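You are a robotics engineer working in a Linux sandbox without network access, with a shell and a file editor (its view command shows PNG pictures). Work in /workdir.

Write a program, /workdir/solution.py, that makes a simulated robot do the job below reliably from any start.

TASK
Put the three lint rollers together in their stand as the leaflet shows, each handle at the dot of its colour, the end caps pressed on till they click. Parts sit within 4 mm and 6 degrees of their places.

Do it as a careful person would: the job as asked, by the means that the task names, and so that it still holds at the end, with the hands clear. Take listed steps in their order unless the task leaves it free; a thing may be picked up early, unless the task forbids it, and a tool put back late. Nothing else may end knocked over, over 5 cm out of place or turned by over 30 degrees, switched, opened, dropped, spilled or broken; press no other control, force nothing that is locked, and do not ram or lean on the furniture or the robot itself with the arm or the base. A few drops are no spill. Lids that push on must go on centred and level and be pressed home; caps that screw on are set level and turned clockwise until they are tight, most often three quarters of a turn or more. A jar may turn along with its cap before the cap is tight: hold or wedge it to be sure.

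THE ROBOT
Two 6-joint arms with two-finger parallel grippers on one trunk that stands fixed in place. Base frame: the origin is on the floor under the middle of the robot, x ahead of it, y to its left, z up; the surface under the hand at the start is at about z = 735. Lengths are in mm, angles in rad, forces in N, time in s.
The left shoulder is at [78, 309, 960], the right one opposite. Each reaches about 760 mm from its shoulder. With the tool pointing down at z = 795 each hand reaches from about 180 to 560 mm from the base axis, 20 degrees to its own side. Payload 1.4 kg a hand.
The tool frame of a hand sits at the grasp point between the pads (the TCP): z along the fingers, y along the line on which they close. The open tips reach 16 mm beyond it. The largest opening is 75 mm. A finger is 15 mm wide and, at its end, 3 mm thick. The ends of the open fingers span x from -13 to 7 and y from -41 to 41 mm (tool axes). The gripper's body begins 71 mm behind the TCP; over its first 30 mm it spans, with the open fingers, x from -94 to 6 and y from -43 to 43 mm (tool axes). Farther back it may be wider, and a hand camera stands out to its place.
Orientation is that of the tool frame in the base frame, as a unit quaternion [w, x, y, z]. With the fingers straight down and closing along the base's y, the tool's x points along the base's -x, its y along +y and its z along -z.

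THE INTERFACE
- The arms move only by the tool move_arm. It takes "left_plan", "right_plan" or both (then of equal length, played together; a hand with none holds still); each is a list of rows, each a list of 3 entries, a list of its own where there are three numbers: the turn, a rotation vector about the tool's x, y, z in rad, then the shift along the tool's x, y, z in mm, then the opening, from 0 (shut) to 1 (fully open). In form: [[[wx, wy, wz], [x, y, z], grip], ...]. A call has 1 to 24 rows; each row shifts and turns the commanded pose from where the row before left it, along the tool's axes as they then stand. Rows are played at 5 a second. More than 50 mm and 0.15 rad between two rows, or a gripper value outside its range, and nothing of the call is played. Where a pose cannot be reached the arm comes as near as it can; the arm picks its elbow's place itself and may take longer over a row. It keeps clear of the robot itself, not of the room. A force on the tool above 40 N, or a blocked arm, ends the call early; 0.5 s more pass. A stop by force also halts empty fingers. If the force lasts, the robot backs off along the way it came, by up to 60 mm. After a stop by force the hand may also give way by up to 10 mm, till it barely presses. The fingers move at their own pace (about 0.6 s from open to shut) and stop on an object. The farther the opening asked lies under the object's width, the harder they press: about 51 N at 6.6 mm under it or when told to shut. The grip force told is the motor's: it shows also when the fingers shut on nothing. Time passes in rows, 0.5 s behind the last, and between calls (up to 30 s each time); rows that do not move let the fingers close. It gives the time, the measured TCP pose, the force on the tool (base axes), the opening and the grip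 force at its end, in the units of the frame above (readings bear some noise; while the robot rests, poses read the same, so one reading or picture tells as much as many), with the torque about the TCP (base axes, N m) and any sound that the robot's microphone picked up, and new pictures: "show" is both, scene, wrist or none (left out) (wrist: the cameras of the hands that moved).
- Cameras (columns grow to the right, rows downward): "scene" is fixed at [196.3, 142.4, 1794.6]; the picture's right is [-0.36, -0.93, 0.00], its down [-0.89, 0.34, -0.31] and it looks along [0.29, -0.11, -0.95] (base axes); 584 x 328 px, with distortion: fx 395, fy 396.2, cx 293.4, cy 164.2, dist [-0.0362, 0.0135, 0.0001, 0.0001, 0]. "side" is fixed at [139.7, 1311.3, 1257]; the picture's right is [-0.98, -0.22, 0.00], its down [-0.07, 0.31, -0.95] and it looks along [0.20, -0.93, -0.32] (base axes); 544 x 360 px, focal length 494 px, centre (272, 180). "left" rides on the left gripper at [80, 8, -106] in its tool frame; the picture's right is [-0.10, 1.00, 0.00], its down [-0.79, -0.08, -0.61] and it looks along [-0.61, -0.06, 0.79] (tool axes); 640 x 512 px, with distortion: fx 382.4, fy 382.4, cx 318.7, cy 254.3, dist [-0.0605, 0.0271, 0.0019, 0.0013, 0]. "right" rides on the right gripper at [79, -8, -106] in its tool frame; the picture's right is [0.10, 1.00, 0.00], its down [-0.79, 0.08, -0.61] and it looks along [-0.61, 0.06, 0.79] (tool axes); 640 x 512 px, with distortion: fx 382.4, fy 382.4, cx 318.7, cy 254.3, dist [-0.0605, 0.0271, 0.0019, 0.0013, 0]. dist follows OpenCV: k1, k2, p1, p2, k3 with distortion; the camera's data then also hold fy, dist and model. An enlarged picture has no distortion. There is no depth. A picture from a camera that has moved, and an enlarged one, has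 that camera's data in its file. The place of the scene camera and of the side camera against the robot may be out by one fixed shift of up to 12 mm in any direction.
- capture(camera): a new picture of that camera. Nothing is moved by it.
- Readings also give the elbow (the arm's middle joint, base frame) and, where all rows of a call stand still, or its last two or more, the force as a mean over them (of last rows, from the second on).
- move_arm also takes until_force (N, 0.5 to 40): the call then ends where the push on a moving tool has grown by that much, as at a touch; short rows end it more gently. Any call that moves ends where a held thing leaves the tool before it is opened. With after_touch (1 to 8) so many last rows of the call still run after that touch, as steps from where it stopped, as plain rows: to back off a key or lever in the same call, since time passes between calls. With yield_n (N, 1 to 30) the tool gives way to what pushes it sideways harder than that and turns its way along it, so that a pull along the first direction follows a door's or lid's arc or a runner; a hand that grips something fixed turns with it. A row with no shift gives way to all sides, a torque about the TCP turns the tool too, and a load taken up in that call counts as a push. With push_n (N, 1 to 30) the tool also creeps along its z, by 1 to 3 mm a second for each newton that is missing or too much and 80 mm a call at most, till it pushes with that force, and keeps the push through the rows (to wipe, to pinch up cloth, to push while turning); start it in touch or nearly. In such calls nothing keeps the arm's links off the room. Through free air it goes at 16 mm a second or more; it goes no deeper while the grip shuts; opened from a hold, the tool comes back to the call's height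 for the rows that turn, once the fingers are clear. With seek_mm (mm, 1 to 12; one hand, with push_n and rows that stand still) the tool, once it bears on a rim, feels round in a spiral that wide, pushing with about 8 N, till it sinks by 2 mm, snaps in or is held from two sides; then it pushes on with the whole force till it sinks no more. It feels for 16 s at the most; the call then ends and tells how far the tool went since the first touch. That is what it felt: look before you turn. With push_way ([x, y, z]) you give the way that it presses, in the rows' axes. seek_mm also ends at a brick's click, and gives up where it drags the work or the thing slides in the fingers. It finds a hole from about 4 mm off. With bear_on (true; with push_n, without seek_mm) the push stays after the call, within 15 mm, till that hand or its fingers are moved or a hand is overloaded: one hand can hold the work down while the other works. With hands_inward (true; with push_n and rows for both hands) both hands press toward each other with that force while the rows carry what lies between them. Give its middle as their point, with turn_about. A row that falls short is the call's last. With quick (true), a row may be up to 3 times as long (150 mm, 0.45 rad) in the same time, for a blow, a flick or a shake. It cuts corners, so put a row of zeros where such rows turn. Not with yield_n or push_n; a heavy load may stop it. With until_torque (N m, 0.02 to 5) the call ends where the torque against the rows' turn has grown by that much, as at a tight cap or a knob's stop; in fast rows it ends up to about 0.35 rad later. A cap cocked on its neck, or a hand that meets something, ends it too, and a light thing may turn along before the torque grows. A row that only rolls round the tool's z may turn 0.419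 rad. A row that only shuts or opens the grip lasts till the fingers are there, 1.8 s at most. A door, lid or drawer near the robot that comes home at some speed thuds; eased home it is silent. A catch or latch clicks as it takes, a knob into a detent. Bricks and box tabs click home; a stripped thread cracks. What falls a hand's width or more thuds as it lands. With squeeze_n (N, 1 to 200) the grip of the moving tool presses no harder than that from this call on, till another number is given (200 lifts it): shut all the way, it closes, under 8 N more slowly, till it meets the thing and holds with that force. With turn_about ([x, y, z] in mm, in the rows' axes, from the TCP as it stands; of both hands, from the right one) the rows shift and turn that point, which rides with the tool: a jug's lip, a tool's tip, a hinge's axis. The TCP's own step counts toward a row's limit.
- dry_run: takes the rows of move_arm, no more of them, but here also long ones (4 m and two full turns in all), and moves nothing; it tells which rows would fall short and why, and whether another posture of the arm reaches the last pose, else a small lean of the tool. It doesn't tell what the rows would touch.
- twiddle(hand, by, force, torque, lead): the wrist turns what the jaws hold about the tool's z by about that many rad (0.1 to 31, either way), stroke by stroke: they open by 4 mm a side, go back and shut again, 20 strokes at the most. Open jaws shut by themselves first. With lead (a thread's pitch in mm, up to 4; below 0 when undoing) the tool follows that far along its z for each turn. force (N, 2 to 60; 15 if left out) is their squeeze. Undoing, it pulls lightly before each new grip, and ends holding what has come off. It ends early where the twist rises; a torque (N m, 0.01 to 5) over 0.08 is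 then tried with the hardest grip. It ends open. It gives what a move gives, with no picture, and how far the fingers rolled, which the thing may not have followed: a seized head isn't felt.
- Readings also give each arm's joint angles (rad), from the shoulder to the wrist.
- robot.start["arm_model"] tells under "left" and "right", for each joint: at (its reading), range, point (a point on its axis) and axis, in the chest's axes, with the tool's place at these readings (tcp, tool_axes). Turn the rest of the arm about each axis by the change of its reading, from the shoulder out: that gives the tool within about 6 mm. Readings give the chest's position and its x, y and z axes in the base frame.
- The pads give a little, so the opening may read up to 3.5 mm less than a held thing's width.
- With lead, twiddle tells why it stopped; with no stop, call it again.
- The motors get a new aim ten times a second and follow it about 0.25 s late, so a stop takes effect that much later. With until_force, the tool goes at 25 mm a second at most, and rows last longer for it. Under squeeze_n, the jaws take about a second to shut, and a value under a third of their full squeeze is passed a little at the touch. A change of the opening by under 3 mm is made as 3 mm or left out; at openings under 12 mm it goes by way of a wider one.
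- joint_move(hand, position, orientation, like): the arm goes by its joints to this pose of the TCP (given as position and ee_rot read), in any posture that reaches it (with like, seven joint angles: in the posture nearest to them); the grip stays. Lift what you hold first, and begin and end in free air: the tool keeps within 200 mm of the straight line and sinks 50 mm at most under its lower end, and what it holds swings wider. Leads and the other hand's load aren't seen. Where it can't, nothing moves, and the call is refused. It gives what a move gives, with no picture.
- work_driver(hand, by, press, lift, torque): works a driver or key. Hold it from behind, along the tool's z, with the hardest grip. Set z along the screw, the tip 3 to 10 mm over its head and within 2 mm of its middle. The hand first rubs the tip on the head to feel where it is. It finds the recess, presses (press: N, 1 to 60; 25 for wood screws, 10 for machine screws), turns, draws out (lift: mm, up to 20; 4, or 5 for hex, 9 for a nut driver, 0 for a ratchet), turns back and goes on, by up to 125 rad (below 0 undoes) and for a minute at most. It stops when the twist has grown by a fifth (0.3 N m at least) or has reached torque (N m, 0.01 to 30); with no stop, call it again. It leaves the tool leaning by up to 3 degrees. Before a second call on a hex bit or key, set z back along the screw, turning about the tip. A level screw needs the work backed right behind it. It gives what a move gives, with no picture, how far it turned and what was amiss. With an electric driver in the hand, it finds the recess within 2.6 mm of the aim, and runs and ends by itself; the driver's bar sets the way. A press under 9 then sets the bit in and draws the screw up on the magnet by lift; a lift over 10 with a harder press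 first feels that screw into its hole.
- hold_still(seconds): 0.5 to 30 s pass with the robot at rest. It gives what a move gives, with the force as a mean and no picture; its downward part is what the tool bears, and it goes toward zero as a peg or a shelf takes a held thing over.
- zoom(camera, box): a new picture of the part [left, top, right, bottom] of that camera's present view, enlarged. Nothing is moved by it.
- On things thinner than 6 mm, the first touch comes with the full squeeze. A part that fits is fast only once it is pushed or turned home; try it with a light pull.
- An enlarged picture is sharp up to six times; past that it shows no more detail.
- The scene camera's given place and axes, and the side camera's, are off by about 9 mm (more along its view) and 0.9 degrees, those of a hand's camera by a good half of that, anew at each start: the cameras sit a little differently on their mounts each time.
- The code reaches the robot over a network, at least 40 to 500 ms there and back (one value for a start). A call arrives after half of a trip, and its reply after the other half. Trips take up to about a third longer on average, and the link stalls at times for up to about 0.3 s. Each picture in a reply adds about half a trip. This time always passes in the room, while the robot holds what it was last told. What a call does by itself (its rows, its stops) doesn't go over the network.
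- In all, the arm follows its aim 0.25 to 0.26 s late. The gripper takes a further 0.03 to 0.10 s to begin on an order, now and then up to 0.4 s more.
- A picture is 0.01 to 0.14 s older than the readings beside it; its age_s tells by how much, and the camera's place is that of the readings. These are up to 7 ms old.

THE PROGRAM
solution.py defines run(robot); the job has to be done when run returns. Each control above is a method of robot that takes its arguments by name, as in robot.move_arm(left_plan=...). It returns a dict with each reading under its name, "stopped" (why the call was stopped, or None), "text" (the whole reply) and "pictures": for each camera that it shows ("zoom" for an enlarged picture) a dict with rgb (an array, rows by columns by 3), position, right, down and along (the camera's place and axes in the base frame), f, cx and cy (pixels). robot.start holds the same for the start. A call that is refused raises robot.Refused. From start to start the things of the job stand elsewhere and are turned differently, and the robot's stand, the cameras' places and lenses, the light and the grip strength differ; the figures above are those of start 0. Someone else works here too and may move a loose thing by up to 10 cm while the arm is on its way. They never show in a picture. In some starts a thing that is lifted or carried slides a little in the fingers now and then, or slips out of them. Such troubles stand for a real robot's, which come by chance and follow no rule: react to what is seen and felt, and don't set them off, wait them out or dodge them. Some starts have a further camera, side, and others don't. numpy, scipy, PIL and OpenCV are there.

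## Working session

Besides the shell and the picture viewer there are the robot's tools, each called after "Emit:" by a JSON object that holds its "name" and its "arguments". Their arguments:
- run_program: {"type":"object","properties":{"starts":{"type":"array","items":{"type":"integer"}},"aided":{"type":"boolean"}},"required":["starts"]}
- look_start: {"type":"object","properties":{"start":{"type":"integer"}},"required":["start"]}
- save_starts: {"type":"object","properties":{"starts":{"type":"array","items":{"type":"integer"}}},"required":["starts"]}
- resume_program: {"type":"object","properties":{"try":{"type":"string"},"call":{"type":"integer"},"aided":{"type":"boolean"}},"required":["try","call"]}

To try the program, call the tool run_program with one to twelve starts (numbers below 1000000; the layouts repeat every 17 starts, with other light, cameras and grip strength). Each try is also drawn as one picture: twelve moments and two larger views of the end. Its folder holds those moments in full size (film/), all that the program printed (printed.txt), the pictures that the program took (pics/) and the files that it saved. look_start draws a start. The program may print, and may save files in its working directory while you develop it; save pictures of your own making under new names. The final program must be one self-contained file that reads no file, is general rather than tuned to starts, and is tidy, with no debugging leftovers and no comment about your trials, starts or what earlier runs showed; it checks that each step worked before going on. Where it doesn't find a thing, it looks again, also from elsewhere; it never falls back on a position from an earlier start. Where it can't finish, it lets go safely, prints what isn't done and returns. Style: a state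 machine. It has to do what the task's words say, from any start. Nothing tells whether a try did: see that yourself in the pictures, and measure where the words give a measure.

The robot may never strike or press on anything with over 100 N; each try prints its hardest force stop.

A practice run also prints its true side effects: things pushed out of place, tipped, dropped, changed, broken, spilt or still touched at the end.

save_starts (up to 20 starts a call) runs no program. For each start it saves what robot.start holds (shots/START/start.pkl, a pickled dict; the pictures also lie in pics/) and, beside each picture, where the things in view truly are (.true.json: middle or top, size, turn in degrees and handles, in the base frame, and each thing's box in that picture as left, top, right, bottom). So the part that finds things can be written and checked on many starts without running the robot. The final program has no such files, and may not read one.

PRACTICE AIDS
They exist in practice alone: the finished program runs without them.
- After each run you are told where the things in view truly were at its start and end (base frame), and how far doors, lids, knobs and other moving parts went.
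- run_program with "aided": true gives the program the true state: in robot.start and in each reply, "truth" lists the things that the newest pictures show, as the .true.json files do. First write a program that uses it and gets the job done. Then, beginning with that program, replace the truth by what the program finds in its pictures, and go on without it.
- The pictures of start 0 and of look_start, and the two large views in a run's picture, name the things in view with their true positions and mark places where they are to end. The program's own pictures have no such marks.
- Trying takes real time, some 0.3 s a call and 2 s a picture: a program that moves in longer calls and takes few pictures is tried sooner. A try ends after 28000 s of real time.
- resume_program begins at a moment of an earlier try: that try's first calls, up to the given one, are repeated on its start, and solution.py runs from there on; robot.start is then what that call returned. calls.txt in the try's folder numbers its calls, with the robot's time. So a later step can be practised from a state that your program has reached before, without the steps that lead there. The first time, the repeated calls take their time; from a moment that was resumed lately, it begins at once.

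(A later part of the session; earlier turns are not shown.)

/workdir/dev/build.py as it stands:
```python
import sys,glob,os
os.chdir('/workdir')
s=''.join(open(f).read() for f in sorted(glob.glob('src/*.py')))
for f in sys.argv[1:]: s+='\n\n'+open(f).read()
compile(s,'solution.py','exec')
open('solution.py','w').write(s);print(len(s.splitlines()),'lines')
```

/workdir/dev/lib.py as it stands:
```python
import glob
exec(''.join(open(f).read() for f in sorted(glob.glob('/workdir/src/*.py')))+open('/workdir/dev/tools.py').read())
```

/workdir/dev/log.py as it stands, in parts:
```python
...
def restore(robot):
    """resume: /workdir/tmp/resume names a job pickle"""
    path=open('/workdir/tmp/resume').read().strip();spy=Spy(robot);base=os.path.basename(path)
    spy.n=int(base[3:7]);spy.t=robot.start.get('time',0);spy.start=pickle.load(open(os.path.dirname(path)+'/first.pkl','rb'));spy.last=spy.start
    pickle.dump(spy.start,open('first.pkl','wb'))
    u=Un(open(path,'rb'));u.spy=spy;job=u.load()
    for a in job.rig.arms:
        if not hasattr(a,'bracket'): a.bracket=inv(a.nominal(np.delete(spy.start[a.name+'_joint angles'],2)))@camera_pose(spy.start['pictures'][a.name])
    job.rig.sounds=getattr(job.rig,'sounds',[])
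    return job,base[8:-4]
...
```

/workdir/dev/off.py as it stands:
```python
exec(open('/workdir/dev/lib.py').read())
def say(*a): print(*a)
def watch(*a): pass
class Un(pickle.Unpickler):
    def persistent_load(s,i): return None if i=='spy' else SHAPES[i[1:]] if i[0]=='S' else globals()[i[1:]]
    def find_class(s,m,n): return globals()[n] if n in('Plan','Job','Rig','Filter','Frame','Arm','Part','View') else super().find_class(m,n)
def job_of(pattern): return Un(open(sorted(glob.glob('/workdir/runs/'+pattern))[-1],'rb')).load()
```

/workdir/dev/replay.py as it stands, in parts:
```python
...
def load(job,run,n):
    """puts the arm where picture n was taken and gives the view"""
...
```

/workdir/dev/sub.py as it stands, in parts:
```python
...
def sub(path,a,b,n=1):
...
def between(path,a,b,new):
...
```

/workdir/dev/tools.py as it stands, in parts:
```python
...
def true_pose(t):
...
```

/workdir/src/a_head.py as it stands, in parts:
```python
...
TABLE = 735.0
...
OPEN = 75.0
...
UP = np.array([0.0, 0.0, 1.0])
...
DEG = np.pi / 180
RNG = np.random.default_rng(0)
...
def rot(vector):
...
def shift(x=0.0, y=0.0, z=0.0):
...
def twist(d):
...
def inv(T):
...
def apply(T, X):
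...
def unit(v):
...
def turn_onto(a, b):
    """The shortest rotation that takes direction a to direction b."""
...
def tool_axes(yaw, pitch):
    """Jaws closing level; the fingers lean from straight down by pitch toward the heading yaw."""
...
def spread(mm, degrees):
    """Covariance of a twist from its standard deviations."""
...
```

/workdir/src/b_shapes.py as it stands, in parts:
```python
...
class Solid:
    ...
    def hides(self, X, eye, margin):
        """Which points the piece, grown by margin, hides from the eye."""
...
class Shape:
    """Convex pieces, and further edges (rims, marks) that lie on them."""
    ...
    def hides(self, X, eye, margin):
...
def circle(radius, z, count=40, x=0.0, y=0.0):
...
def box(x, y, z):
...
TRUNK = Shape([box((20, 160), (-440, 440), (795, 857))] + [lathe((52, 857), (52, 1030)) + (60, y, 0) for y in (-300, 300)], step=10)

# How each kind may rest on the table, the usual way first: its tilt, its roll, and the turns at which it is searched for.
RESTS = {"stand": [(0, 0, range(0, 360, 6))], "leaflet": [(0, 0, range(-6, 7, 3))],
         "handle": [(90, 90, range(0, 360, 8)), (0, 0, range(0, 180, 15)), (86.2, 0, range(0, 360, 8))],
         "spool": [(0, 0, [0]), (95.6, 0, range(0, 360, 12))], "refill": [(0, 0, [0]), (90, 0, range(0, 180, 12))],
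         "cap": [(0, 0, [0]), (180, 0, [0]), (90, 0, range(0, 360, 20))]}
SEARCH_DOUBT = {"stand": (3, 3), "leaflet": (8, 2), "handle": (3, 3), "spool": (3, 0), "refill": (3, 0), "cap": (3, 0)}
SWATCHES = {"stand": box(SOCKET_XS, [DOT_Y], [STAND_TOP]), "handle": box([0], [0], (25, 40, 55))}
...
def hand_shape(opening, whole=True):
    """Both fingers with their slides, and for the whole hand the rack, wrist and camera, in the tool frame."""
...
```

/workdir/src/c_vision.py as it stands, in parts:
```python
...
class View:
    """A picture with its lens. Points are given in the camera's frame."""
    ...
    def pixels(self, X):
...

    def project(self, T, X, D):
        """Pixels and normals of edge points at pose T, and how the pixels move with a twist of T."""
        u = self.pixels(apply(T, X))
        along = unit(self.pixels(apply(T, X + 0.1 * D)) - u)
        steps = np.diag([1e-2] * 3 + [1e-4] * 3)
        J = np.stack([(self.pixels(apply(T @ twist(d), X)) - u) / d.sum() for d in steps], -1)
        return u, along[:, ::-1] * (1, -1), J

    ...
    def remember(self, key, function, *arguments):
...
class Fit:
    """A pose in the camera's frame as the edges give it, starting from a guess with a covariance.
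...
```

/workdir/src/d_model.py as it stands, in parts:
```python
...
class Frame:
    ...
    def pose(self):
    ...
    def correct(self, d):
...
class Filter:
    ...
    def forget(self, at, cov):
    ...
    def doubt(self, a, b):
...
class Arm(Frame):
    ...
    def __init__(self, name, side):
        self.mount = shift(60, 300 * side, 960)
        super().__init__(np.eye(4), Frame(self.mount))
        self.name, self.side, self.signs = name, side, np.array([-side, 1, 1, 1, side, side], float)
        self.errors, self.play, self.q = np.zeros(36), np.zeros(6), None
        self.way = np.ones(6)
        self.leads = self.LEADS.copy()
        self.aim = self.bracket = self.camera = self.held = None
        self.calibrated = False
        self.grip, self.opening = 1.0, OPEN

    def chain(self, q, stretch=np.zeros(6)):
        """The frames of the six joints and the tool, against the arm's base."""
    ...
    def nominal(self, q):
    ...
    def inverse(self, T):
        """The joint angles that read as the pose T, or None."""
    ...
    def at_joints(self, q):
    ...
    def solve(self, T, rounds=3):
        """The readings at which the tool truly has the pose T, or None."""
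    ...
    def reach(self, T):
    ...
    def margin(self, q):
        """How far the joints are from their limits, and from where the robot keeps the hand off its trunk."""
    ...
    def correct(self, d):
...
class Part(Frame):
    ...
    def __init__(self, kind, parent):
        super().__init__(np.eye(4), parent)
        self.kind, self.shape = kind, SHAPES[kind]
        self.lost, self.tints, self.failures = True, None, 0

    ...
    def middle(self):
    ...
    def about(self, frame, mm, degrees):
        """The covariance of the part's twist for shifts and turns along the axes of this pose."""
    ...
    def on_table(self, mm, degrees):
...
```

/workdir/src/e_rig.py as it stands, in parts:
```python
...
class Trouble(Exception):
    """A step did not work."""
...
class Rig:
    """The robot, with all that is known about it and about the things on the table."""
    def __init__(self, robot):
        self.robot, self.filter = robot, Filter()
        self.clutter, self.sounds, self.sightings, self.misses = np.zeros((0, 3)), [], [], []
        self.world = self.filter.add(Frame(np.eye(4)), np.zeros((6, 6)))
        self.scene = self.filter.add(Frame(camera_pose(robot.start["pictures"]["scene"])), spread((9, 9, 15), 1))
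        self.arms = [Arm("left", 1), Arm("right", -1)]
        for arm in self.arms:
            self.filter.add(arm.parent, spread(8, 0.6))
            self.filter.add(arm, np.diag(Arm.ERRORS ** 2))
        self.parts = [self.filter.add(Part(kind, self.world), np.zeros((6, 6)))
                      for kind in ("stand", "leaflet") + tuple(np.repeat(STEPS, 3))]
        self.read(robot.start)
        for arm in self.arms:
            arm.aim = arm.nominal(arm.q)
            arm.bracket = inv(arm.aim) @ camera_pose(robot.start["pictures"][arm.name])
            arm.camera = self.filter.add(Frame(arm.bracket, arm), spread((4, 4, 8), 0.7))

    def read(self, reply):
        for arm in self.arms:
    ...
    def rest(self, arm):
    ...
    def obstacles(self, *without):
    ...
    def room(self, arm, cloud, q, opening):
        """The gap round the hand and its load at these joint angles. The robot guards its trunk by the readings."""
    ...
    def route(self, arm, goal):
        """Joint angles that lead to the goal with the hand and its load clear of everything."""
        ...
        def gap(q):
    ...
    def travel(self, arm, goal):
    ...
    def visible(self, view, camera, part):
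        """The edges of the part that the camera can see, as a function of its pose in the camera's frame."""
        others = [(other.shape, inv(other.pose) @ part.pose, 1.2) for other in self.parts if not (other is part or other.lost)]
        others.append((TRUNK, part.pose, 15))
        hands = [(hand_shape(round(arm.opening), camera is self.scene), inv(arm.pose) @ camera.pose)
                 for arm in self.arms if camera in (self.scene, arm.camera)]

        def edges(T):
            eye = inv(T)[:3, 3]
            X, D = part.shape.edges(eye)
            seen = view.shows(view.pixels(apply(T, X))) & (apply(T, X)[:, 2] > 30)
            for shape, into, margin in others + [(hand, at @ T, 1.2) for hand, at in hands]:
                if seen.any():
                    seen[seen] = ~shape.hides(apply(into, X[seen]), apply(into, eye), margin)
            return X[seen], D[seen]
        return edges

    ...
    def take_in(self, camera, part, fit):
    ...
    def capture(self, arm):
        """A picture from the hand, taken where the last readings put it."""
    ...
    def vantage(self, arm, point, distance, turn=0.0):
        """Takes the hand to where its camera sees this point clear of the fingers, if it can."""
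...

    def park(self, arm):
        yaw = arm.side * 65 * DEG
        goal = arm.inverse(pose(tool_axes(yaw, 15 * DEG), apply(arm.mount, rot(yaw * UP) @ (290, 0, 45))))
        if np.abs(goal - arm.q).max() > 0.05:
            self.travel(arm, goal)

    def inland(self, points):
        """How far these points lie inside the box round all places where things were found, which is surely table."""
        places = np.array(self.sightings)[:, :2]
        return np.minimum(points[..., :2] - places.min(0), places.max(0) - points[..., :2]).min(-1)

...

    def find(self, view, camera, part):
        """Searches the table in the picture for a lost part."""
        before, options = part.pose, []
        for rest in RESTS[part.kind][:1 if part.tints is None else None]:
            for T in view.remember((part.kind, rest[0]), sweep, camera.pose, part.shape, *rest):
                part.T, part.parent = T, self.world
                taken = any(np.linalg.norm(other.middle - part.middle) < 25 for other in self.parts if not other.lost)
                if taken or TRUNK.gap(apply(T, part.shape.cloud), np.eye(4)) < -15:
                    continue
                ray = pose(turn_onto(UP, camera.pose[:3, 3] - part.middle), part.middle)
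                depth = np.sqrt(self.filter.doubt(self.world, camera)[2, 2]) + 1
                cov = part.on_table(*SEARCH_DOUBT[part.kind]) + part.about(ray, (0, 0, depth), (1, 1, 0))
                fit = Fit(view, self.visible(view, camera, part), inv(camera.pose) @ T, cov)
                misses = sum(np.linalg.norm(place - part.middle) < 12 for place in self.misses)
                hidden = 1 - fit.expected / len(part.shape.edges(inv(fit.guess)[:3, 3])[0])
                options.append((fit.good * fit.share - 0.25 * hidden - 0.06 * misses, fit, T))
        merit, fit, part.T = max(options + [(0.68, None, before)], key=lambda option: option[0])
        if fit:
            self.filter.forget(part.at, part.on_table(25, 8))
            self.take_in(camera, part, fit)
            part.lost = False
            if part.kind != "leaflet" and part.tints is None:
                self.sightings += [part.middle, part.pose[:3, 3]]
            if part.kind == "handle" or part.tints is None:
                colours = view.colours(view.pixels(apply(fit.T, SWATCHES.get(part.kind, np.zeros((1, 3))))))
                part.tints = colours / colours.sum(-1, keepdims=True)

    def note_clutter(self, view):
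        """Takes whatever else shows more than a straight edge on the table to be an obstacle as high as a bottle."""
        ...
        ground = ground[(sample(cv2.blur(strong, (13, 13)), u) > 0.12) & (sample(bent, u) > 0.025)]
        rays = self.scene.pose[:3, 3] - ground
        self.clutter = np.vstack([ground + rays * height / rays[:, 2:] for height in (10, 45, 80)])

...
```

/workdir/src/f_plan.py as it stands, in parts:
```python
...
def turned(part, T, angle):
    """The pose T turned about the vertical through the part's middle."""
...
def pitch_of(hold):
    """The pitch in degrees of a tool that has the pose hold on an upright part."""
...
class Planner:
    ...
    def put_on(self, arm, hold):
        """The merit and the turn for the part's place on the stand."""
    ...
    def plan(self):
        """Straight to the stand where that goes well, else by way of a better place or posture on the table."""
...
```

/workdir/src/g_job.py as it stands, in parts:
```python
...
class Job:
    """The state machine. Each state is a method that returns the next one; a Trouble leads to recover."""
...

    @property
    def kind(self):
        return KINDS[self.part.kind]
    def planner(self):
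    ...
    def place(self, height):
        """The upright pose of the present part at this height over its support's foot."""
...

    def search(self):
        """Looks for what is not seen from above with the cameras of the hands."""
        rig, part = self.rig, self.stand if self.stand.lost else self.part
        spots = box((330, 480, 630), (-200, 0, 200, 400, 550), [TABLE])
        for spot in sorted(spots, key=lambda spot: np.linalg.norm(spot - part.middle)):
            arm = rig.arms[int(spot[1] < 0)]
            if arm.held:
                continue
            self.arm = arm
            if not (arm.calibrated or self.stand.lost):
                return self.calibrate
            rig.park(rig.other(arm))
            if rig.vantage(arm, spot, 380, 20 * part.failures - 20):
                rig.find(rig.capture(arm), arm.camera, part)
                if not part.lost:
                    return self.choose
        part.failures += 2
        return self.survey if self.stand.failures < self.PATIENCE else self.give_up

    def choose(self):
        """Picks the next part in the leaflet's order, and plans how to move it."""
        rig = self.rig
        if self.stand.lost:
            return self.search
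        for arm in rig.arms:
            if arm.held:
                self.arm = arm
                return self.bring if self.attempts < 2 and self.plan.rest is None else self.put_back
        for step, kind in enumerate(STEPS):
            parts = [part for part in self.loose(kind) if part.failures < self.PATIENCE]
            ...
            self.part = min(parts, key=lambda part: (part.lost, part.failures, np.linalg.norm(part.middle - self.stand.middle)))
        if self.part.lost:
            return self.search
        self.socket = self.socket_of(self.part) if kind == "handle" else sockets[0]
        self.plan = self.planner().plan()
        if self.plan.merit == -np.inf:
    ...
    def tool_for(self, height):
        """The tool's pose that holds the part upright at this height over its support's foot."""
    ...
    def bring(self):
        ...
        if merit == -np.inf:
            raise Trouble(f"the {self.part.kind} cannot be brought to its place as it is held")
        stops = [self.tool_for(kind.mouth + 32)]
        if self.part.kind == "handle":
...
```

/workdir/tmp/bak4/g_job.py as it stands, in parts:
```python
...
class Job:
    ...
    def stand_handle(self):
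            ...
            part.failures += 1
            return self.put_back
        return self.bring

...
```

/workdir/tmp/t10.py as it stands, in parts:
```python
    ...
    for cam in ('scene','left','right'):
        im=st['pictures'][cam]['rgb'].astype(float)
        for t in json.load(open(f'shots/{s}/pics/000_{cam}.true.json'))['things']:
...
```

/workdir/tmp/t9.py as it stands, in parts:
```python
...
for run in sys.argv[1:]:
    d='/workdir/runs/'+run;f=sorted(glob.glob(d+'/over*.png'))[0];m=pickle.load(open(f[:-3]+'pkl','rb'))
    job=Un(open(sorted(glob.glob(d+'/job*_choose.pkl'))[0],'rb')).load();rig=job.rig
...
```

```bash
cd /workdir; cat > tmp/t11.py <<'E'
exec(open('/workdir/dev/off.py').read())
for d in sorted(glob.glob('/workdir/runs/04[01]*')):
    job=Un(open(sorted(glob.glob(d+'/job*_choose.pkl'))[0],'rb')).load();rig=job.rig
    if job.stand.lost: continue
    print(d[-9:],[np.sort(np.abs(job.stand.tints-p.tints.mean(0)).sum(1))[:2] for p in rig.parts if p.kind=='handle' and not p.lost])
E
python3 tmp/t11.py; grep -n -B8 'no free way' runs/041_start33/dev.txt runs/040_start25/dev.txt -h | grep -v '^[0-9]*-     v' | cut -c1-200;  grep -n -B12 'cannot be brought' runs/041_start41/dev.txt -h | cut -c1-200
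```

```text
40_start0 [array([0.05, 0.34], dtype=float32), array([0.02, 0.76], dtype=float32), array([0.07, 0.35], dtype=float32)]
0_start20 [array([0.04, 0.74], dtype=float32), array([0.1 , 0.33], dtype=float32), array([0.1 , 0.34], dtype=float32)]
0_start21 [array([0.01, 0.68], dtype=float32), array([0.15, 0.34], dtype=float32), array([0.08, 0.33], dtype=float32)]
0_start23 [array([0.06, 0.34], dtype=float32), array([0.03, 0.78], dtype=float32), array([0.05, 0.35], dtype=float32)]
0_start25 [array([0.04, 0.73], dtype=float32), array([0.09, 0.36], dtype=float32), array([0.08, 0.33], dtype=float32)]
0_start26 [array([0.07, 0.36], dtype=float32), array([0.08, 0.36], dtype=float32), array([0.05, 0.77], dtype=float32)]
0_start27 [array([0.02, 0.73], dtype=float32), array([0.08, 0.33], dtype=float32), array([0.12, 0.35], dtype=float32)]
0_start29 [array([0.03, 0.76], dtype=float32), array([0.07, 0.34], dtype=float32), array([0.08, 0.35], dtype=float32)]
41_start0 [array([0.05, 0.34], dtype=float32), array([0.02, 0.76], dtype=float32), array([0.07, 0.35], dtype=float32)]
1_start20 [array([0.04, 0.74], dtype=float32), array([0.1 , 0.33], dtype=float32), array([0.1 , 0.34], dtype=float32)]
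1_start29 [array([0.03, 0.76], dtype=float32), array([0.07, 0.34], dtype=float32), array([0.08, 0.35], dtype=float32)]
1_start30 [array([0.07, 0.36], dtype=float32), array([0.08, 0.35], dtype=float32), array([0.04, 0.76], dtype=float32)]
1_start31 [array([0.04, 0.35], dtype=float32), array([0.06, 0.32], dtype=float32), array([0.03, 0.72], dtype=float32)]
1_start32 [array([0.08, 0.34], dtype=float32), array([0.02, 0.73], dtype=float32), array([0.08, 0.35], dtype=float32)]
1_start33 [array([0.01, 0.75], dtype=float32), array([0.12, 0.36], dtype=float32), array([0.07, 0.34], dtype=float32)]
1_start35 [array([0.09, 0.32], dtype=float32), array([0.15, 0.35], dtype=float32), array([0.05, 0.76], dtype=float32)]
1_start36 [array([0.06, 0.34], dtype=float32), array([0.02, 0.72], dtype=float32), array([0.06, 0.35], dtype=float32)]
1_start39 [array([0.05, 0.31], dtype=float32), array([0.09, 0.62], dtype=float32), array([0.01, 0.3 ], dtype=float32)]
1_start41 [array([0.09, 0.34], dtype=float32), array([0.08, 0.35], dtype=float32), array([0.01, 0.74], dtype=float32)]
400-#431 t608.0 CHOOSE spool1 l [261. 193. 994.] p20 o 38.60 g 0.20 F [ 0.   0.6 -1.2] 
401-   plan spool2 [185. 346. 775.] 26.35 left pitch -20 yaw 5 [363. -45. 735.] cpu 3.17
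402-#431 t608.0 FETCH spool2 l [261. 193. 994.] p20 o 38.60 g 0.20 F [ 0.   0.6 -1.2] 
405-   settle True 1 [-3.2 -1.1 -1.1] -> [-1.7 -1.1 -0.5]
406-#440 t623.6 LIFT spool2 l [180. 344. 791.] p21 o 22.20 g 19.00 F [-0.1  0.   1.3] | in hand [-5.5  0.   0.4] a-21 tilt 0.6
407-#442 t625.2 SET_DOWN spool2 l [181. 344. 826.] p20 o 22.20 g 18.90 F [-0.2  1.5 -0.7] | in hand [-5.5  0.   0.4] a-21 tilt 0.7
408:!!!! TROUBLE no free way for the left arm
--
685-   sits -0.69
686-#685 t980.5 CHOOSE cap0 r [288. 100. 988.] p20 o 51.90 g 0.00 F [-1.1 -2.6 -2. ] 
687-   plan cap1 [189.  35. 741.] 24.09 left pitch -28 yaw -34 [243. -19. 735.] cpu 2.81
688-#688 t990.8 FETCH cap1 l [ 172.  560. 1004.] p15 o 53.80 g 0.00 F [-0.8 -0.5  0.4] 
689:!!!! TROUBLE no free way for the left arm
--
678-   settle False 10 [-0.  -0.4  4.8] -> [ 0.3 -1.   2.7]
680-#565 t801.3 LIFT cap1 l [ 292. -248.  755.] p39 o 35.00 g 38.70 F [-0.4 -0.1  1.3] | in hand [ 1.9  0.  12.9] a39 tilt 0.1
682-#567 t802.9 BRING cap1 l [ 289. -242.  773.] p37 o 35.00 g 38.50 F [ 0.8 -1.5 -0.5] | in hand [ 1.9 -0.  12.8] a38 tilt 1.8
683:!!!! TROUBLE no free way for the left arm
684-#568 t804.1 RECOVER cap1 l [ 288. -241.  772.] p37 o 35.00 g 38.60 F [ 0.3 -1.1 -0.8] | in hand [ 1.9 -0.  12.8] a38 tilt 2.1
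685-#569 t807.7 SURVEY cap1 l [ 283. -232.  776.] p35 o 35.00 g 38.40 F [-0.8 -0.6 -1.2] | in hand [ 1.9 -0.  12.8] a38 tilt 4.7
686:!!!! TROUBLE no free way for the left arm
446-     v420 refill1 True [86 0.80 u0.68 s3] [-0.2  0.5 -0.1  0.   0.1 -0.8]
447-#420 t578.2 CHOOSE refill2 r [479.  93. 929.] p31 o 75.00 g 0.10 F [-4.3 -2.  -0.1] 
448-   plan refill2 [ 730. -113.  773.] 35.08 right pitch 55 yaw 1  cpu 0.05
449-#420 t578.2 FETCH refill2 r [479.  93. 929.] p31 o 75.00 g 0.10 F [-4.3 -2.  -0.1] 
450-     v423 fingers True [74 1.00 u1.00 s0] [-0.   0.   0.1  0.   0.   0. ]
451-     v423 refill2 True [147 0.90 u0.69 s9] [-2.7 -4.5 -3.1  0.   0.8 18.2]
452-     v425 refill2 True [105 0.88 u0.54 s11] [-2.7 -0.2 -0.2 -0.4  0.4 -0.2]
453-   settle True 0 [ 1.4 -1.2  1.5] -> [ 1.4 -1.2  1.5]
454-     v427 refill2 True [111 0.96 u0.90 s6] [ 0.7  0.9 -0.3 -0.   0.1 -2.5]
455-#428 t591.9 LIFT refill2 r [ 726. -116.  781.] p55 o 35.60 g 13.60 F [-3.1 -0.6  0.2] | in hand [-3.2 -0.   1.7] a55 tilt 0.1
456-     v430 refill2 True [74 0.95 u0.62 s2] [ 1.2 -0.1  0.6  0.3 -1.1 -6.3]
457-#430 t593.5 BRING refill2 r [ 725. -118.  806.] p54 o 35.60 g 13.70 F [-1.5  0.5 -0.8] | in hand [-3.8 -0.3  1.5] a54 tilt 0.5
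458:!!!! TROUBLE the refill cannot be brought to its place as it is held
459-#430 t593.5 RECOVER refill2 r [ 725. -118.  806.] p54 o 35.60 g 13.70 F [-1.5  0.5 -0.8] | in hand [-3.8 -0.3  1.5] a54 tilt 0.5
460-#431 t595.0 SURVEY refill2 r [ 725. -119.  823.] p54 o 35.60 g 13.80 F [ 1.7 -0.1 -1.4] | in hand [-3.8 -0.3  1.5] a54 tilt 0.5
461-     v0 stand0 True [161 0.95 u0.88 s0] [ 0.   0.   0.1 -0.  -0.  -0. ]
462-     v0 cap0 True [79 0.92 u0.84 s1] [ 0.   0.1 -0.   0.1 -0.  -0.3]
463-     v0 cap1 True [78 0.91 u0.79 s1] [ 0.1  0.  -0.   0.1 -0.  -1.8]
464-     v0 cap2 True [79 0.92 u0.83 s0] [ 0.   0.  -0.   0.   0.  -1.3]
465-#449 t603.5 CHOOSE refill2 r [ 187. -546. 1002.] p11 o 35.90 g 9.20 F [-0.3 -0.4  0.3] | in hand [-3.8 -0.3  1.5] a54 tilt 43.2
466-#449 t603.5 BRING refill2 r [ 187. -546. 1002.] p11 o 35.90 g 9.20 F [-0.3 -0.4  0.3] | in hand [-3.8 -0.3  1.5] a54 tilt 43.2
467:!!!! TROUBLE the refill cannot be brought to its place as it is held
```

```bash
cd /workdir; ls runs/041_start33/job*recover* runs/040_start25/job*recover* runs/041_start41/job*recover*; cat > tmp/t12.py <<'E'
exec(open('/workdir/dev/off.py').read())
job=job_of('041_start41/job0430_recover.pkl');rig=job.rig;arm=job.arm;pl=job.planner()
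for hold in (inv(job.part.T),inv(job.part.pose)@job.plan.grasp,inv(job.part.T)@twist(np.array([0,0,0,0,.02,0]))):
  print(pitch_of(hold),pl.put_on(arm,hold))
  for turn in range(0,360,15):
    tool=turned(job.part,job.place(pl.kind.seat),turn*DEG)@hold
    ps=[tool,shift(z=108)@tool,tool@shift(z=-60)]
    m=[arm.margin(arm.solve(T,1)) for T in ps]
    if min(m)>-.1: print(turn,np.round(m,2),[round(hand_shape(54).gap(pl.cloud,T)) for T in ps])
print(job.stand.middle,job.place(0)[:3,3])
E
python3 tmp/t12.py; sed -n 467,500p runs/041_start41/dev.txt | grep -v '^     v' | cut -c1-180
```

```text
runs/040_start25/job0218_recover.pkl
runs/040_start25/job0568_recover.pkl
runs/040_start25/job0570_recover.pkl
runs/041_start33/job0190_recover.pkl
runs/041_start33/job0258_recover.pkl
runs/041_start33/job0443_recover.pkl
runs/041_start33/job0605_recover.pkl
runs/041_start33/job0689_recover.pkl
runs/041_start41/job0035_recover.pkl
runs/041_start41/job0430_recover.pkl
runs/041_start41/job0449_recover.pkl
53.95658058455614 (np.float64(-inf), 0)
54.51834852756119 (np.float64(28.865370834562597), 120)
105 [0.52 0.2  0.52] [7, 27, 22]
120 [0.52 0.36 0.52] [7, 27, 22]
135 [0.52 0.3  0.52] [7, 27, 22]
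52.8106649942945 (np.float64(-inf), 0)
[553.77 201.2  757.96] [571.9  130.87 743.11]
!!!! TROUBLE the refill cannot be brought to its place as it is held
#449 t603.5 RECOVER refill2 r [ 187. -546. 1002.] p11 o 35.90 g 9.20 F [-0.3 -0.4  0.3] | in hand [-3.8 -0.3  1.5] a54 tilt 43.2
#450 t608.6 SURVEY refill2 r [ 187. -546. 1024.] p11 o 35.90 g 8.80 F [ 0.4  1.2 -2.8] | in hand [-3.8 -0.3  1.5] a54 tilt 43.5
#467 t610.5 CHOOSE refill2 r [ 184. -544. 1005.] p10 o 35.90 g 8.30 F [ 0.7 -0.5  1.7] | in hand [-3.8 -0.3  1.5] a54 tilt 43.6
#467 t610.5 PUT_BACK refill2 r [ 184. -544. 1005.] p10 o 35.90 g 8.30 F [ 0.7 -0.5  1.7] | in hand [-3.8 -0.3  1.5] a54 tilt 43.6
#467 t610.5 SET_DOWN refill2 r [ 184. -544. 1005.] p10 o 35.90 g 8.30 F [ 0.7 -0.5  1.7] | in hand [-3.8 -0.3  1.5] a54 tilt 43.6
#470 t623.0 RELEASE refill2 r [412. -44. 807.] p54 o 35.90 g 9.00 F [-0.3  0.9  0.4] | in hand [ 6.8 -0.1  9.1] a50 tilt 3.5
#471 t625.0   watch r [418. -40. 797.] p51 o 35.90 g 8.80 F [-1.7 -2.3  1.7] | in hand [ 6.8 -0.1  9.1] a50 tilt 1.1
#474 t628.4 CHOOSE refill2 r [372. -42. 828.] p51 o 54.00 g 0.00 F [ 2.5  1.4 -1.3] 
   plan refill2 [420. -41. 773.] 35.44 left pitch 38 yaw -94  cpu 1.28
#476 t636.0 FETCH refill2 l [ 176.  567. 1007.] p15 o 54.30 g 0.00 F [-0.3 -0.6  0. ] 
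   settle True 1 [-3.2  2.2 -2. ] -> [ 0.8 -0.2  0.6]
      cap moved [-0.41 -0.42 -1.25  0.02  0.18 -0.02]
#488 t654.6 LIFT refill2 l [420. -42. 783.] p38 o 35.90 g 13.00 F [0.2 0.5 0.2] | in hand [-2.4  0.   1.9] a38 tilt 0.2
#490 t656.3 BRING refill2 l [419. -42. 814.] p38 o 35.90 g 12.90 F [-0.4 -0.1 -1.7] | in hand [-2.4 -0.1  1.6] a39 tilt 0.7
#493 t661.9 INSERT refill2 l [571. 131. 978.] p38 o 35.90 g 12.90 F [ 1.2  0.2 -0.2] | in hand [-2.4 -0.1  1.6] a38 tilt 0.4 off [2.2 1.2] h187.5
```

```bash
cd /workdir; cat > tmp/t12.py <<'E'
exec(open('/workdir/dev/off.py').read())
def case(name):
    job=job_of(name);rig=job.rig;arm=job.arm;part=job.part
    if '0443' in name: goal=arm.reach(shift(z=30)@job.plan.rest@inv(part.T))
    elif '0689' in name: goal=arm.reach(job.plan.grasp@shift(z=-65))
    else:
        _,job.turn=job.planner().put_on(arm,inv(part.T));goal=arm.reach(job.tool_for(job.kind.mouth+32))
    for q in (arm.q,goal):
        print(name,np.round(q,2),arm.at_joints(q)[:3,3],[round(rig.room(arm,c,q,max(arm.opening,arm.grip*OPEN)),1) for c in (TRUNK.cloud,rig.obstacles(),rig.clutter)],arm.margin(q))
    for k in range(3):
        t=time.time()
        try: p=rig.route(arm,goal);print([arm.at_joints(q)[:3,3].astype(int) for q in p],time.time()-t)
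        except Trouble as e: print(e,time.time()-t)
for n in ('041_start33/job0443_recover.pkl','041_start33/job0689_recover.pkl','040_start25/job0568_recover.pkl'): case(n)
E
python3 tmp/t12.py
```

```text
041_start33/job0443_recover.pkl [-0.26  0.28  2.32  0.92  1.61 -0.16] [181.27 344.23 826.24] [np.float64(7.9), np.float64(7.9), np.float64(13.3)] 0.10850138812415792
041_start33/job0443_recover.pkl [0.59 0.83 1.4  0.86 1.2  1.65] [360.2  -49.48 821.31] [np.float64(30.0), np.float64(30.0), np.float64(30.0)] 0.4111166159668349
no free way for the left arm 6.194805383682251
[array([ 186,  429, 1024]), array([358, -89, 955]), array([360, -49, 821])] 4.6984922885894775
no free way for the left arm 5.675278663635254
041_start33/job0689_recover.pkl [-1.14  0.01  1.71  1.16  1.57  0.01] [ 171.17  560.38 1003.28] [np.float64(46.0), np.float64(46.0), np.float64(46.0)] 0.37279140529886146
041_start33/job0689_recover.pkl [0.88 1.01 1.2  1.42 1.41 0.26] [218.54  15.03 810.6 ] [np.float64(20.8), np.float64(20.8), np.float64(29.8)] 0.11310683425638213
no free way for the left arm 7.439537763595581
no free way for the left arm 8.109601259231567
[array([ 189,  555, 1044]), array([230,  43, 981]), array([218,  15, 810])] 4.825612545013428
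040_start25/job0568_recover.pkl [ 1.07  1.15  0.94  0.58  1.21 -0.52] [ 288.   -240.82  771.85] [np.float64(16.3), np.float64(16.3), np.float64(-3.3)] 0.525
040_start25/job0568_recover.pkl [ 0.5   0.43  1.47  0.65  1.58 -0.02] [479.01  52.4  964.33] [np.float64(46.0), np.float64(26.8), np.float64(46.0)] 0.525
no free way for the left arm 2.2091877460479736
[array([ 197, -281,  885]), array([ 392,   30, 1204]), array([479,  52, 964])] 2.4268569946289062
no free way for the left arm 2.4078385829925537
```

```bash
cd /workdir; cp -r src tmp/bak6; cat dev/sub.py; cat > tmp/e1.py <<'E'
exec(open('/workdir/dev/sub.py').read())
between(E,'    def route(self, arm, goal):','    def travel(self, arm, goal):','''    def route(self, arm, goal):
        """Joint angles that lead to the goal with the hand and its load clear of everything."""
        ends = np.array([arm.pose[:3, 3], arm.at_joints(goal)[:3, 3]])
        apart = np.linalg.norm(self.clutter[:, None] - ends, axis=2).min(1)
        for clutter in (self.clutter, self.clutter[apart > 100]):
            path = self.connect(arm, goal, np.vstack([self.obstacles(), clutter]))
            if path:
                return path
        raise Trouble(f"no free way for the {arm.name} arm")

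    def connect(self, arm, goal, cloud):
        """Grows free paths from both ends, by ever longer random steps, till two of them can be joined."""
        def gap(q):
            return self.room(arm, cloud, q, max(arm.opening, arm.grip * OPEN)), arm.nominal(q)[:3, 3]

        def free(a, b):
            at, length = 0.0, np.abs(b - a) @ (600, 600, 450, 250, 200, 140)
            while at < length:
                room, place = gap(a + (b - a) * at / length)
                if room < min([25] + [end - 2 + 0.15 * np.linalg.norm(place - spot) for end, spot in ends]):
                    return False
                at += max(room, 12)
            return True

        def aside(q, size):
            T = arm.nominal(q)
            inward = unit((arm.mount - T)[:3, 3] * (1, 1, 0))
            move = size * RNG.uniform((0.2, -0.6, -0.4), (1, 1, 0.4)) @ [UP, inward, np.cross(UP, inward)]
            q = arm.inverse(pose(rot(np.cross(UP, inward) * RNG.uniform(-0.5, 1) * size / 400) @ T[:3, :3], T[:3, 3] + move))
            return q if arm.margin(q) > 0.05 else None

        ends, trees = [gap(arm.q), gap(goal)], ([[arm.q]], [[goal]])
        if free(arm.q, goal):
            return [goal]
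        for size, side in itertools.product(np.linspace(40, 220, 120), (0, 1)):
            path = trees[side][RNG.integers(len(trees[side])) * RNG.integers(2)]
            q = aside(path[-1], size)
            if q is not None and free(path[-1], q):
                trees[side].append(path + [q])
                other = max(trees[1 - side], key=lambda other: arm.nominal(other[-1])[2, 3] + RNG.uniform(0, 60))
                if free(q, other[-1]):
                    return (path + [q] + other[::-1])[::1 - 2 * side][1:]
        return None

''')
E
python3 tmp/e1.py; python3 tmp/t12.py
```

```text
A,B,C,D,E,F=['/workdir/src/'+n for n in('a_head.py','b_shapes.py','c_vision.py','d_model.py','e_rig.py','f_plan.py')];G='/workdir/src/g_job.py'
L='/workdir/dev/log.py'
def sub(path,a,b,n=1):
    s=open(path).read();assert s.count(a)>=1,(path,a);open(path,'w').write(s.replace(a,b) if n==0 else s.replace(a,b,n))
def between(path,a,b,new):
    s=open(path).read();i=s.index(a);j=s.index(b,i);open(path,'w').write(s[:i]+new+s[j:])
041_start33/job0443_recover.pkl [-0.26  0.28  2.32  0.92  1.61 -0.16] [181.27 344.23 826.24] [np.float64(7.9), np.float64(7.9), np.float64(13.3)] 0.10850138812415792
041_start33/job0443_recover.pkl [0.59 0.83 1.4  0.86 1.2  1.65] [360.2  -49.48 821.31] [np.float64(30.0), np.float64(30.0), np.float64(30.0)] 0.4111166159668349
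[array([196, 365, 843]), array([218, 365, 891]), array([226, 367, 940]), array([264, 367, 981]), array([ 283,  380, 1015]), array([332, -63, 902]), array([367, -71, 858]), array([360, -49, 821])] 1.1050448417663574
[array([201, 354, 865]), array([207, 377, 915]), array([254, 391, 993]), array([408, -63, 958]), array([375, -86, 897]), array([360, -49, 821])] 2.4706287384033203
[array([208, 343, 854]), array([223, 371, 892]), array([174, 380, 963]), array([ 343,    0, 1045]), array([319,  16, 971]), array([341, -14, 914]), array([364, -14, 869]), array([384, -60, 849]), array([360, -49, 821])] 2.2337396144866943
041_start33/job0689_recover.pkl [-1.14  0.01  1.71  1.16  1.57  0.01] [ 171.17  560.38 1003.28] [np.float64(46.0), np.float64(46.0), np.float64(46.0)] 0.37279140529886146
041_start33/job0689_recover.pkl [0.88 1.01 1.2  1.42 1.41 0.26] [218.54  15.03 810.6 ] [np.float64(20.8), np.float64(20.8), np.float64(29.8)] 0.11310683425638213
[array([ 147,  545, 1043]), array([ 176,  549, 1111]), array([219,  12, 985]), array([273, -35, 925]), array([244, -19, 894]), array([231,   7, 849]), array([238,   9, 837]), array([218,  15, 810])] 1.9354863166809082
[array([ 175,  505, 1071]), array([ 100,  427, 1177]), array([258,  42, 968]), array([229,   1, 919]), array([218,  15, 810])] 7.277278900146484
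[array([ 146,  577, 1059]), array([ 162,  549, 1145]), array([180,  95, 943]), array([221, -13, 916]), array([229,   5, 837]), array([218,  15, 810])] 2.7108561992645264
040_start25/job0568_recover.pkl [ 1.07  1.15  0.94  0.58  1.21 -0.52] [ 288.   -240.82  771.85] [np.float64(16.3), np.float64(16.3), np.float64(-3.3)] 0.525
040_start25/job0568_recover.pkl [ 0.5   0.43  1.47  0.65  1.58 -0.02] [479.01  52.4  964.33] [np.float64(46.0), np.float64(26.8), np.float64(46.0)] 0.525
[array([ 286, -222,  793]), array([461,  54, 994]), array([479,  52, 964])] 9.72175645828247
[array([ 300, -235,  809]), array([ 455,   63, 1001]), array([479,  52, 964])] 9.902359962463379
[array([ 287, -201,  802]), array([481,  37, 988]), array([479,  52, 964])] 9.497358798980713
```

```bash
cd /workdir; cat > tmp/e2.py <<'E'
exec(open('/workdir/dev/sub.py').read())
sub(B,'''
# How each kind may rest''','''UPPER_ARM, FOREARM = Shape([box((-45, 45), (-50, 50), (-50, 320))]), Shape([box((-50, 295), (-45, 45), (-45, 105))])

# How each kind may rest''')
sub(D,'''    @property
    def lead(self):''','''    def limbs(self, q):
        """The shapes of the upper arm, the forearm and the hand, with their poses at these joint angles."""
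        frames = self.parent.T @ self.chain(q)[0]
        return [(UPPER_ARM, frames[1]), (FOREARM, frames[2]), (hand_shape(round(self.opening)), self.at_joints(q))]

    @property
    def lead(self):''')
sub(D,"self.aim = self.bracket = self.camera = self.held = None","self.aim = self.bracket = self.camera = self.held = self.home = None")
sub(D,"self.lost, self.tints, self.failures = True, None, 0","self.lost, self.sought, self.tints, self.failures = True, False, None, 0")
sub(E,'''spread((4, 4, 8), 0.7))
''','''spread((4, 4, 8), 0.7))
            arm.home = self.parking(arm)
''')
sub(E,'''        others.append((TRUNK, part.pose, 15))
''','''        others.append((TRUNK, part.pose, 15))
        if camera is self.scene:
            others += [(shape, inv(T) @ part.pose, 10) for arm in self.arms for shape, T in arm.limbs(arm.q)[:2]]
''')
between(E,'    def park(self, arm):','    def inland(self','''    def shaded(self, arm, q, points):
        """Which of these points the arm hides from the scene camera at these joint angles."""
        eye = self.scene.pose[:3, 3]
        return np.any([shape.hides(apply(inv(T), points), apply(inv(T), eye), 15) for shape, T in arm.limbs(q)], 0)

    def parking(self, arm):
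        """The joint angles with the arm aside at which it hides the least of the table."""
        ground, options = box(np.arange(200, 700, 20), np.arange(-260, 600, 20), [TABLE + 20]), []
        for yaw, radius in itertools.product((65, 100, 135), (290, 400)):
            turn = arm.side * yaw * DEG
            q = arm.inverse(pose(tool_axes(turn, 15 * DEG), apply(arm.mount, rot(turn * UP) @ (radius, 0, 45))))
            options.append((self.shaded(arm, q, ground).sum() + 0.3 * yaw + 0.1 * radius, q))
        return min(options, key=lambda option: option[0])[1]

    def park(self, arm):
        if np.abs(arm.home - arm.q).max() > 0.05:
            self.travel(arm, arm.home)

''')
between(E,'    def find(self, view, camera, part):','    def note_clutter(self','''    def vacant(self, part):
        """Whether nothing else stands where the part is taken to be."""
        cloud = apply(part.pose, part.shape.cloud)
        others = [other for other in self.parts if other.parent is self.world and not other.lost]
        return TRUNK.gap(cloud, np.eye(4)) > -15 and all(
            np.linalg.norm(other.middle - part.middle) > 25 and other.shape.gap(cloud, other.pose) > -6 for other in others)

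    def miscoloured(self, view, part, T):
        """Whether a handle lacks the colour of a free dot, or a cap's top or a refill's hole is brighter than the table."""
        stand = self.parts[0]
        if part.kind == "handle" and stand.tints is not None:
            def dot(tints):
                gaps = np.abs(stand.tints - tints.mean(0)).sum(1)
                return gaps.argmin() if gaps.min() < 0.25 else None
            taken = [dot(other.tints) for other in self.parts if other.kind == "handle" and not other.lost]
            return dot(view.tints(T, SWATCHES["handle"])) in taken + [None]
        if part.kind in ("cap", "refill") and abs(part.pose[2, 2]) > 0.9:
            heights = part.shape.points[:, 2]
            top, table = (np.median(view.colours(view.pixels(apply(T, ring)))[:, 0])
                          for ring in (circle(5, heights.max()), circle(32, heights.min())))
            return top > 1.12 * table
        return False

    def find(self, view, camera, part):
        """Searches the table in the picture for a lost part."""
        before, options, known = part.pose, [], part.tints is not None
        for rest in RESTS[part.kind][:None if known else 1]:
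            for T in view.remember((part.kind, rest[0]), sweep, camera.pose, part.shape, *rest):
                part.T, part.parent = T, self.world
                if not self.vacant(part) or (known and part.kind == "stand" and T[:3, 0] @ before[:3, 0] < 0):
                    continue
                ray = pose(turn_onto(UP, camera.pose[:3, 3] - part.middle), part.middle)
                depth = np.sqrt(self.filter.doubt(self.world, camera)[2, 2]) + 1
                cov = part.on_table(*SEARCH_DOUBT[part.kind]) + part.about(ray, (0, 0, depth), (1, 1, 0))
                fit = Fit(view, self.visible(view, camera, part), inv(camera.pose) @ T, cov)
                misses = sum(np.linalg.norm(place - part.middle) < 12 for place in self.misses)
                hidden = 1 - fit.expected / len(part.shape.edges(inv(fit.guess)[:3, 3])[0])
                doubts = 0.4 * hidden + 0.06 * misses + 0.3 * self.miscoloured(view, part, fit.T)
                options.append((fit.good * fit.share - doubts, fit, T))
        merit, fit, part.T = max(options + [(0.68, None, before)], key=lambda option: option[0])
        if fit:
            self.filter.forget(part.at, part.on_table(25, 8))
            self.take_in(camera, part, fit)
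            part.lost = part.sought = False
            if part.kind != "leaflet" and not known:
                self.sightings += [part.middle, part.pose[:3, 3]]
            if part.kind == "handle" or not known:
                part.tints = view.tints(fit.T, SWATCHES.get(part.kind, np.zeros((1, 3))))

''')
sub(E,'''        rays = self.scene.pose[:3, 3] - ground
''','''        ground = ground[~np.any([self.shaded(arm, arm.q, ground) for arm in self.arms], 0)]
        rays = self.scene.pose[:3, 3] - ground
''')
sub(C,'''    def project(self, T, X, D):''','''    def tints(self, T, X):
        """The colours of these points at pose T, apart from their brightness."""
        colours = self.colours(self.pixels(apply(T, X))) + 1e-3
        return colours / colours.sum(-1, keepdims=True)

    def project(self, T, X, D):''')
between(G,'    def search(self):','    def choose(self):','''    def search(self):
        """Looks for what is not seen from above with the cameras of the hands, for the stand before all else."""
        rig = self.rig
        wanted = [self.stand] if self.stand.lost else [part for part in rig.parts[2:] if part.lost and not part.sought]
        spots = box((300, 450, 600), (-200, 0, 200, 380, 530), [TABLE])
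        for spot in sorted(spots, key=lambda spot: np.linalg.norm(spot - wanted[0].middle)):
            self.arm = arm = rig.arms[int(spot[1] < 0)]
            if not (arm.calibrated or self.stand.lost):
                return self.calibrate
            rig.park(rig.other(arm))
            arm.grip = 1.0
            if rig.vantage(arm, spot, 380, (0, 20, -20)[int(wanted[0].failures / 2) % 3]):
                view = rig.capture(arm)
                for part in wanted:
                    if part.lost:
                        rig.find(view, arm.camera, part)
                if not any(part.lost for part in wanted):
                    return self.choose
        for part in wanted:
            part.sought, part.failures = part.lost, part.failures + 2 * part.lost
        return self.survey if self.stand.failures < self.PATIENCE else self.give_up

''')
sub(G,'''        if self.stand.lost:
            return self.search
        for arm in rig.arms:
            if arm.held:
                self.arm = arm
                return self.bring if self.attempts < 2 and self.plan.rest is None else self.put_back
''','''        if self.arm.held:
            return self.bring if self.attempts < 2 and self.plan.rest is None and not self.stand.lost else self.put_back
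        if self.stand.lost or any(part.lost and not part.sought for part in rig.parts[2:]):
            return self.search
''')
sub(G,'''        if self.part.lost:
            return self.search
''','''        if self.part.lost:
            self.part.sought = False
            return self.search
''')
sub(G,'''            raise Trouble(f"the {self.part.kind} cannot be brought to its place as it is held")
''','''            return self.put_back
''')
E
python3 tmp/e2.py; cat > tmp/t13.py <<'E'
exec(open('/workdir/dev/off.py').read())
class R: Refused=KeyError
import collections
cnt=collections.Counter()
ground=box(np.arange(200, 700, 20), np.arange(-260, 600, 20), [TABLE + 20])
for s in sorted(int(f.split('/')[3]) for f in glob.glob('/workdir/shots/*/start.pkl')):
    r=R();r.start=pickle.load(open(f'/workdir/shots/{s}/start.pkl','rb'));rig=Rig(r)
    P=np.array([t['centre'] for t in json.load(open(f'/workdir/shots/{s}/pics/000_scene.true.json'))['things'] if 'roller' in t['name'] or 'refill' in t['name']])
    o=[(tuple(a.nominal(a.home)[:2,3].astype(int).tolist()),int(rig.shaded(a,a.home,ground).sum()),P[rig.shaded(a,a.home,P)].tolist()) for a in rig.arms]
    cnt[o[0][0],o[1][0]]+=1
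    if o[0][2] or o[1][2] or o[0][1]>30 or o[0][0][0]<100: print(s,rig.scene.pose[:3,3],o)
print(cnt)
E
python3 tmp/t13.py
```

```text
7 [  38.2   59.1 2086.8] [((9, 585), 0, []), ((182, -562), 0, [])]
13 [ 102.9  401.3 2093.1] [((9, 585), 0, []), ((182, -562), 0, [])]
45 [-274.3 1119.4 2066.3] [((-222, 582), 57, [[260.0, -133.0, 774.0], [199.0, -252.0, 741.0]]), ((182, -562), 0, [])]
51 [ 139.8  324.7 1760.3] [((9, 585), 0, []), ((182, -562), 0, [])]
56 [ 149.9  366.1 1717.7] [((9, 585), 0, []), ((182, -562), 0, [])]
79 [ 312.2  526.2 2055.3] [((9, 585), 0, []), ((182, -562), 0, [])]
81 [ 124.8  264.1 2102.7] [((9, 585), 0, []), ((182, -562), 0, [])]
90 [  23.   774.8 1449.3] [((-222, 582), 0, []), ((182, -562), 0, [])]
98 [ -44.6  206.2 2062.1] [((-9, 693), 6, []), ((182, -562), 0, [])]
102 [ -79.5  152.4 2073.1] [((-222, 582), 0, []), ((182, -562), 0, [])]
106 [  63.3  444.3 1996.4] [((9, 585), 0, []), ((182, -562), 0, [])]
112 [  75.8  217.5 1736.8] [((9, 585), 0, []), ((182, -562), 0, [])]
117 [ -67.2  213.6 2028.2] [((-222, 582), 0, []), ((182, -562), 0, [])]
120 [  49.8  342.1 1756.2] [((-9, 693), 0, []), ((182, -562), 0, [])]
124 [ 129.   419.8 2064.1] [((9, 585), 0, []), ((182, -562), 0, [])]
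Counter({((182, 562), (182, -562)): 82, ((9, 585), (182, -562)): 9, ((-222, 582), (182, -562)): 4, ((-9, 693), (182, -562)): 2})
```

```bash
cd /workdir; cat > tmp/e3.py <<'E'
exec(open('/workdir/dev/sub.py').read())
sub(E,'itertools.product((65, 100, 135), (290, 400)):','((65, 290), (100, 290), (135, 290), (135, 400)):')
E
python3 tmp/e3.py; cat > dev/surv.py <<'E'
# offline: the first survey of these runs again, against the truth
exec(open('/workdir/dev/off.py').read())
for run in sys.argv[1:]:
    d='/workdir/runs/'+run;f=sorted(glob.glob(d+'/over*.png'))[0];m=pickle.load(open(f[:-3]+'pkl','rb'))
    old=Un(open(sorted(glob.glob(d+'/job*_choose.pkl'))[0],'rb')).load()
    class R: Refused=KeyError
    r=R();r.start=pickle.load(open(d+'/first.pkl','rb'));job=Job(r);rig=job.rig;t0=time.time()
    for a,b in zip(rig.arms,old.rig.arms): a.q=b.q;a.correct(0)
    view=View({'rgb':np.ascontiguousarray(cv2.imread(f)[...,::-1]),'f':m['f'],'cx':m['cx'],'cy':m['cy']})
    truth=r.start['truth'];truth=truth['things'] if isinstance(truth,dict) else truth
    out=run
    for p in rig.parts:
        rig.find(View(r.start['pictures']['scene']) if p.kind=='leaflet' else view,rig.scene,p)
        if p.kind=='leaflet': out+=' L' if not p.lost else ' noL';continue
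        e=min(np.linalg.norm(t['centre']-p.middle) for t in truth if true_pose(t)[0]==p.kind)
        out+=f' {p.kind[0]}'+('LOST' if p.lost else f'{e:.0f}' if e<40 else f'WRONG{p.middle.astype(int)}')
    print(out,f'{time.time()-t0:.0f}s',flush=True)
E
ls runs | grep -E '^04[01]' | grep -v '041_start0\|041_start20\|041_start29' | xargs -P 2 -n 9 python3 dev/surv.py
```

```text
041_start31 s7 L h17 h17 h16 s12 s12 s12 r12 r11 r14 c11 c11 c9 51s
040_start0 s21 L h18 h20 h20 s19 s19 s17 r18 r19 r20 c19 c20 c18 58s
041_start32 s13 L h6 h7 h7 s5 s5 s7 r5 r7 r7 c6 c5 c3 56s
040_start20 s9 L h7 h8 h7 s7 s6 s7 r6 r7 r6 c8 c8 c7 55s
041_start33 s32 L h24 h24 h25 s20 s19 s24 r22 rWRONG[ 258 -260  772] r23 c21 c22 c19 51s
040_start21 sWRONG[423 273 757] L h23 h22 h23 s16 s15 s14 r13 r14 r14 c14 c14 c14 60s
041_start35 s7 L h4 h3 h1 s3 s3 s2 r3 r4 r4 c4 c4 c4 49s
040_start23 s12 L h6 h6 h6 s5 s7 s4 r7 r6 r4 c4 c7 c5 55s
041_start36 s19 L h23 h22 h22 s23 s22 s21 r21 r20 r20 c21 c21 c21 57s
040_start25 s12 L h14 h14 h16 s3 s13 s7 r10 r10 r10 c7 c5 c7 63s
041_start39 s19 L h12 h12 h12 s15 s13 s10 r14 r15 r12 c14 c14 c16 57s
040_start26 s7 L h11 h12 h12 s9 s9 s9 r6 r7 r6 c8 c9 c7 57s
041_start41 s7 L h12 h10 h10 s8 s8 s8 r8 r10 r13 c11 c9 c11 63s
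040_start27 s8 L h10 h11 h10 s9 s9 s8 r10 r11 r10 c10 c10 c10 54s
041_start45 sLOST L h14 hLOST hLOST sLOST sLOST sLOST r22 rLOST rLOST cLOST cLOST cLOST 62s
040_start29 sWRONG[448 245 757] L h26 h26 h24 s24 s23 s21 r23 r24 r24 c24 c24 c24 51s
041_start30 s6 L h10 h11 h10 s9 s7 s9 r6 r8 r6 c7 c8 c7 20s
```

```bash
cd /workdir; cat > tmp/e3.py <<'E'
exec(open('/workdir/dev/sub.py').read())
sub(E,'return top > 1.12 * table','return top > min(1.12 * table, 235)')
E
python3 tmp/e3.py; python3 dev/surv.py 041_start33; rm -f tmp/resume; python3 dev/build.py dev/log.py; python3 -c "import ast;ast.parse(open('solution.py').read())"
```

```text
041_start33 s32 L h24 h24 h25 s20 s19 s24 r22 r21 r15 c18 c20 c16 22s
1977 lines
```

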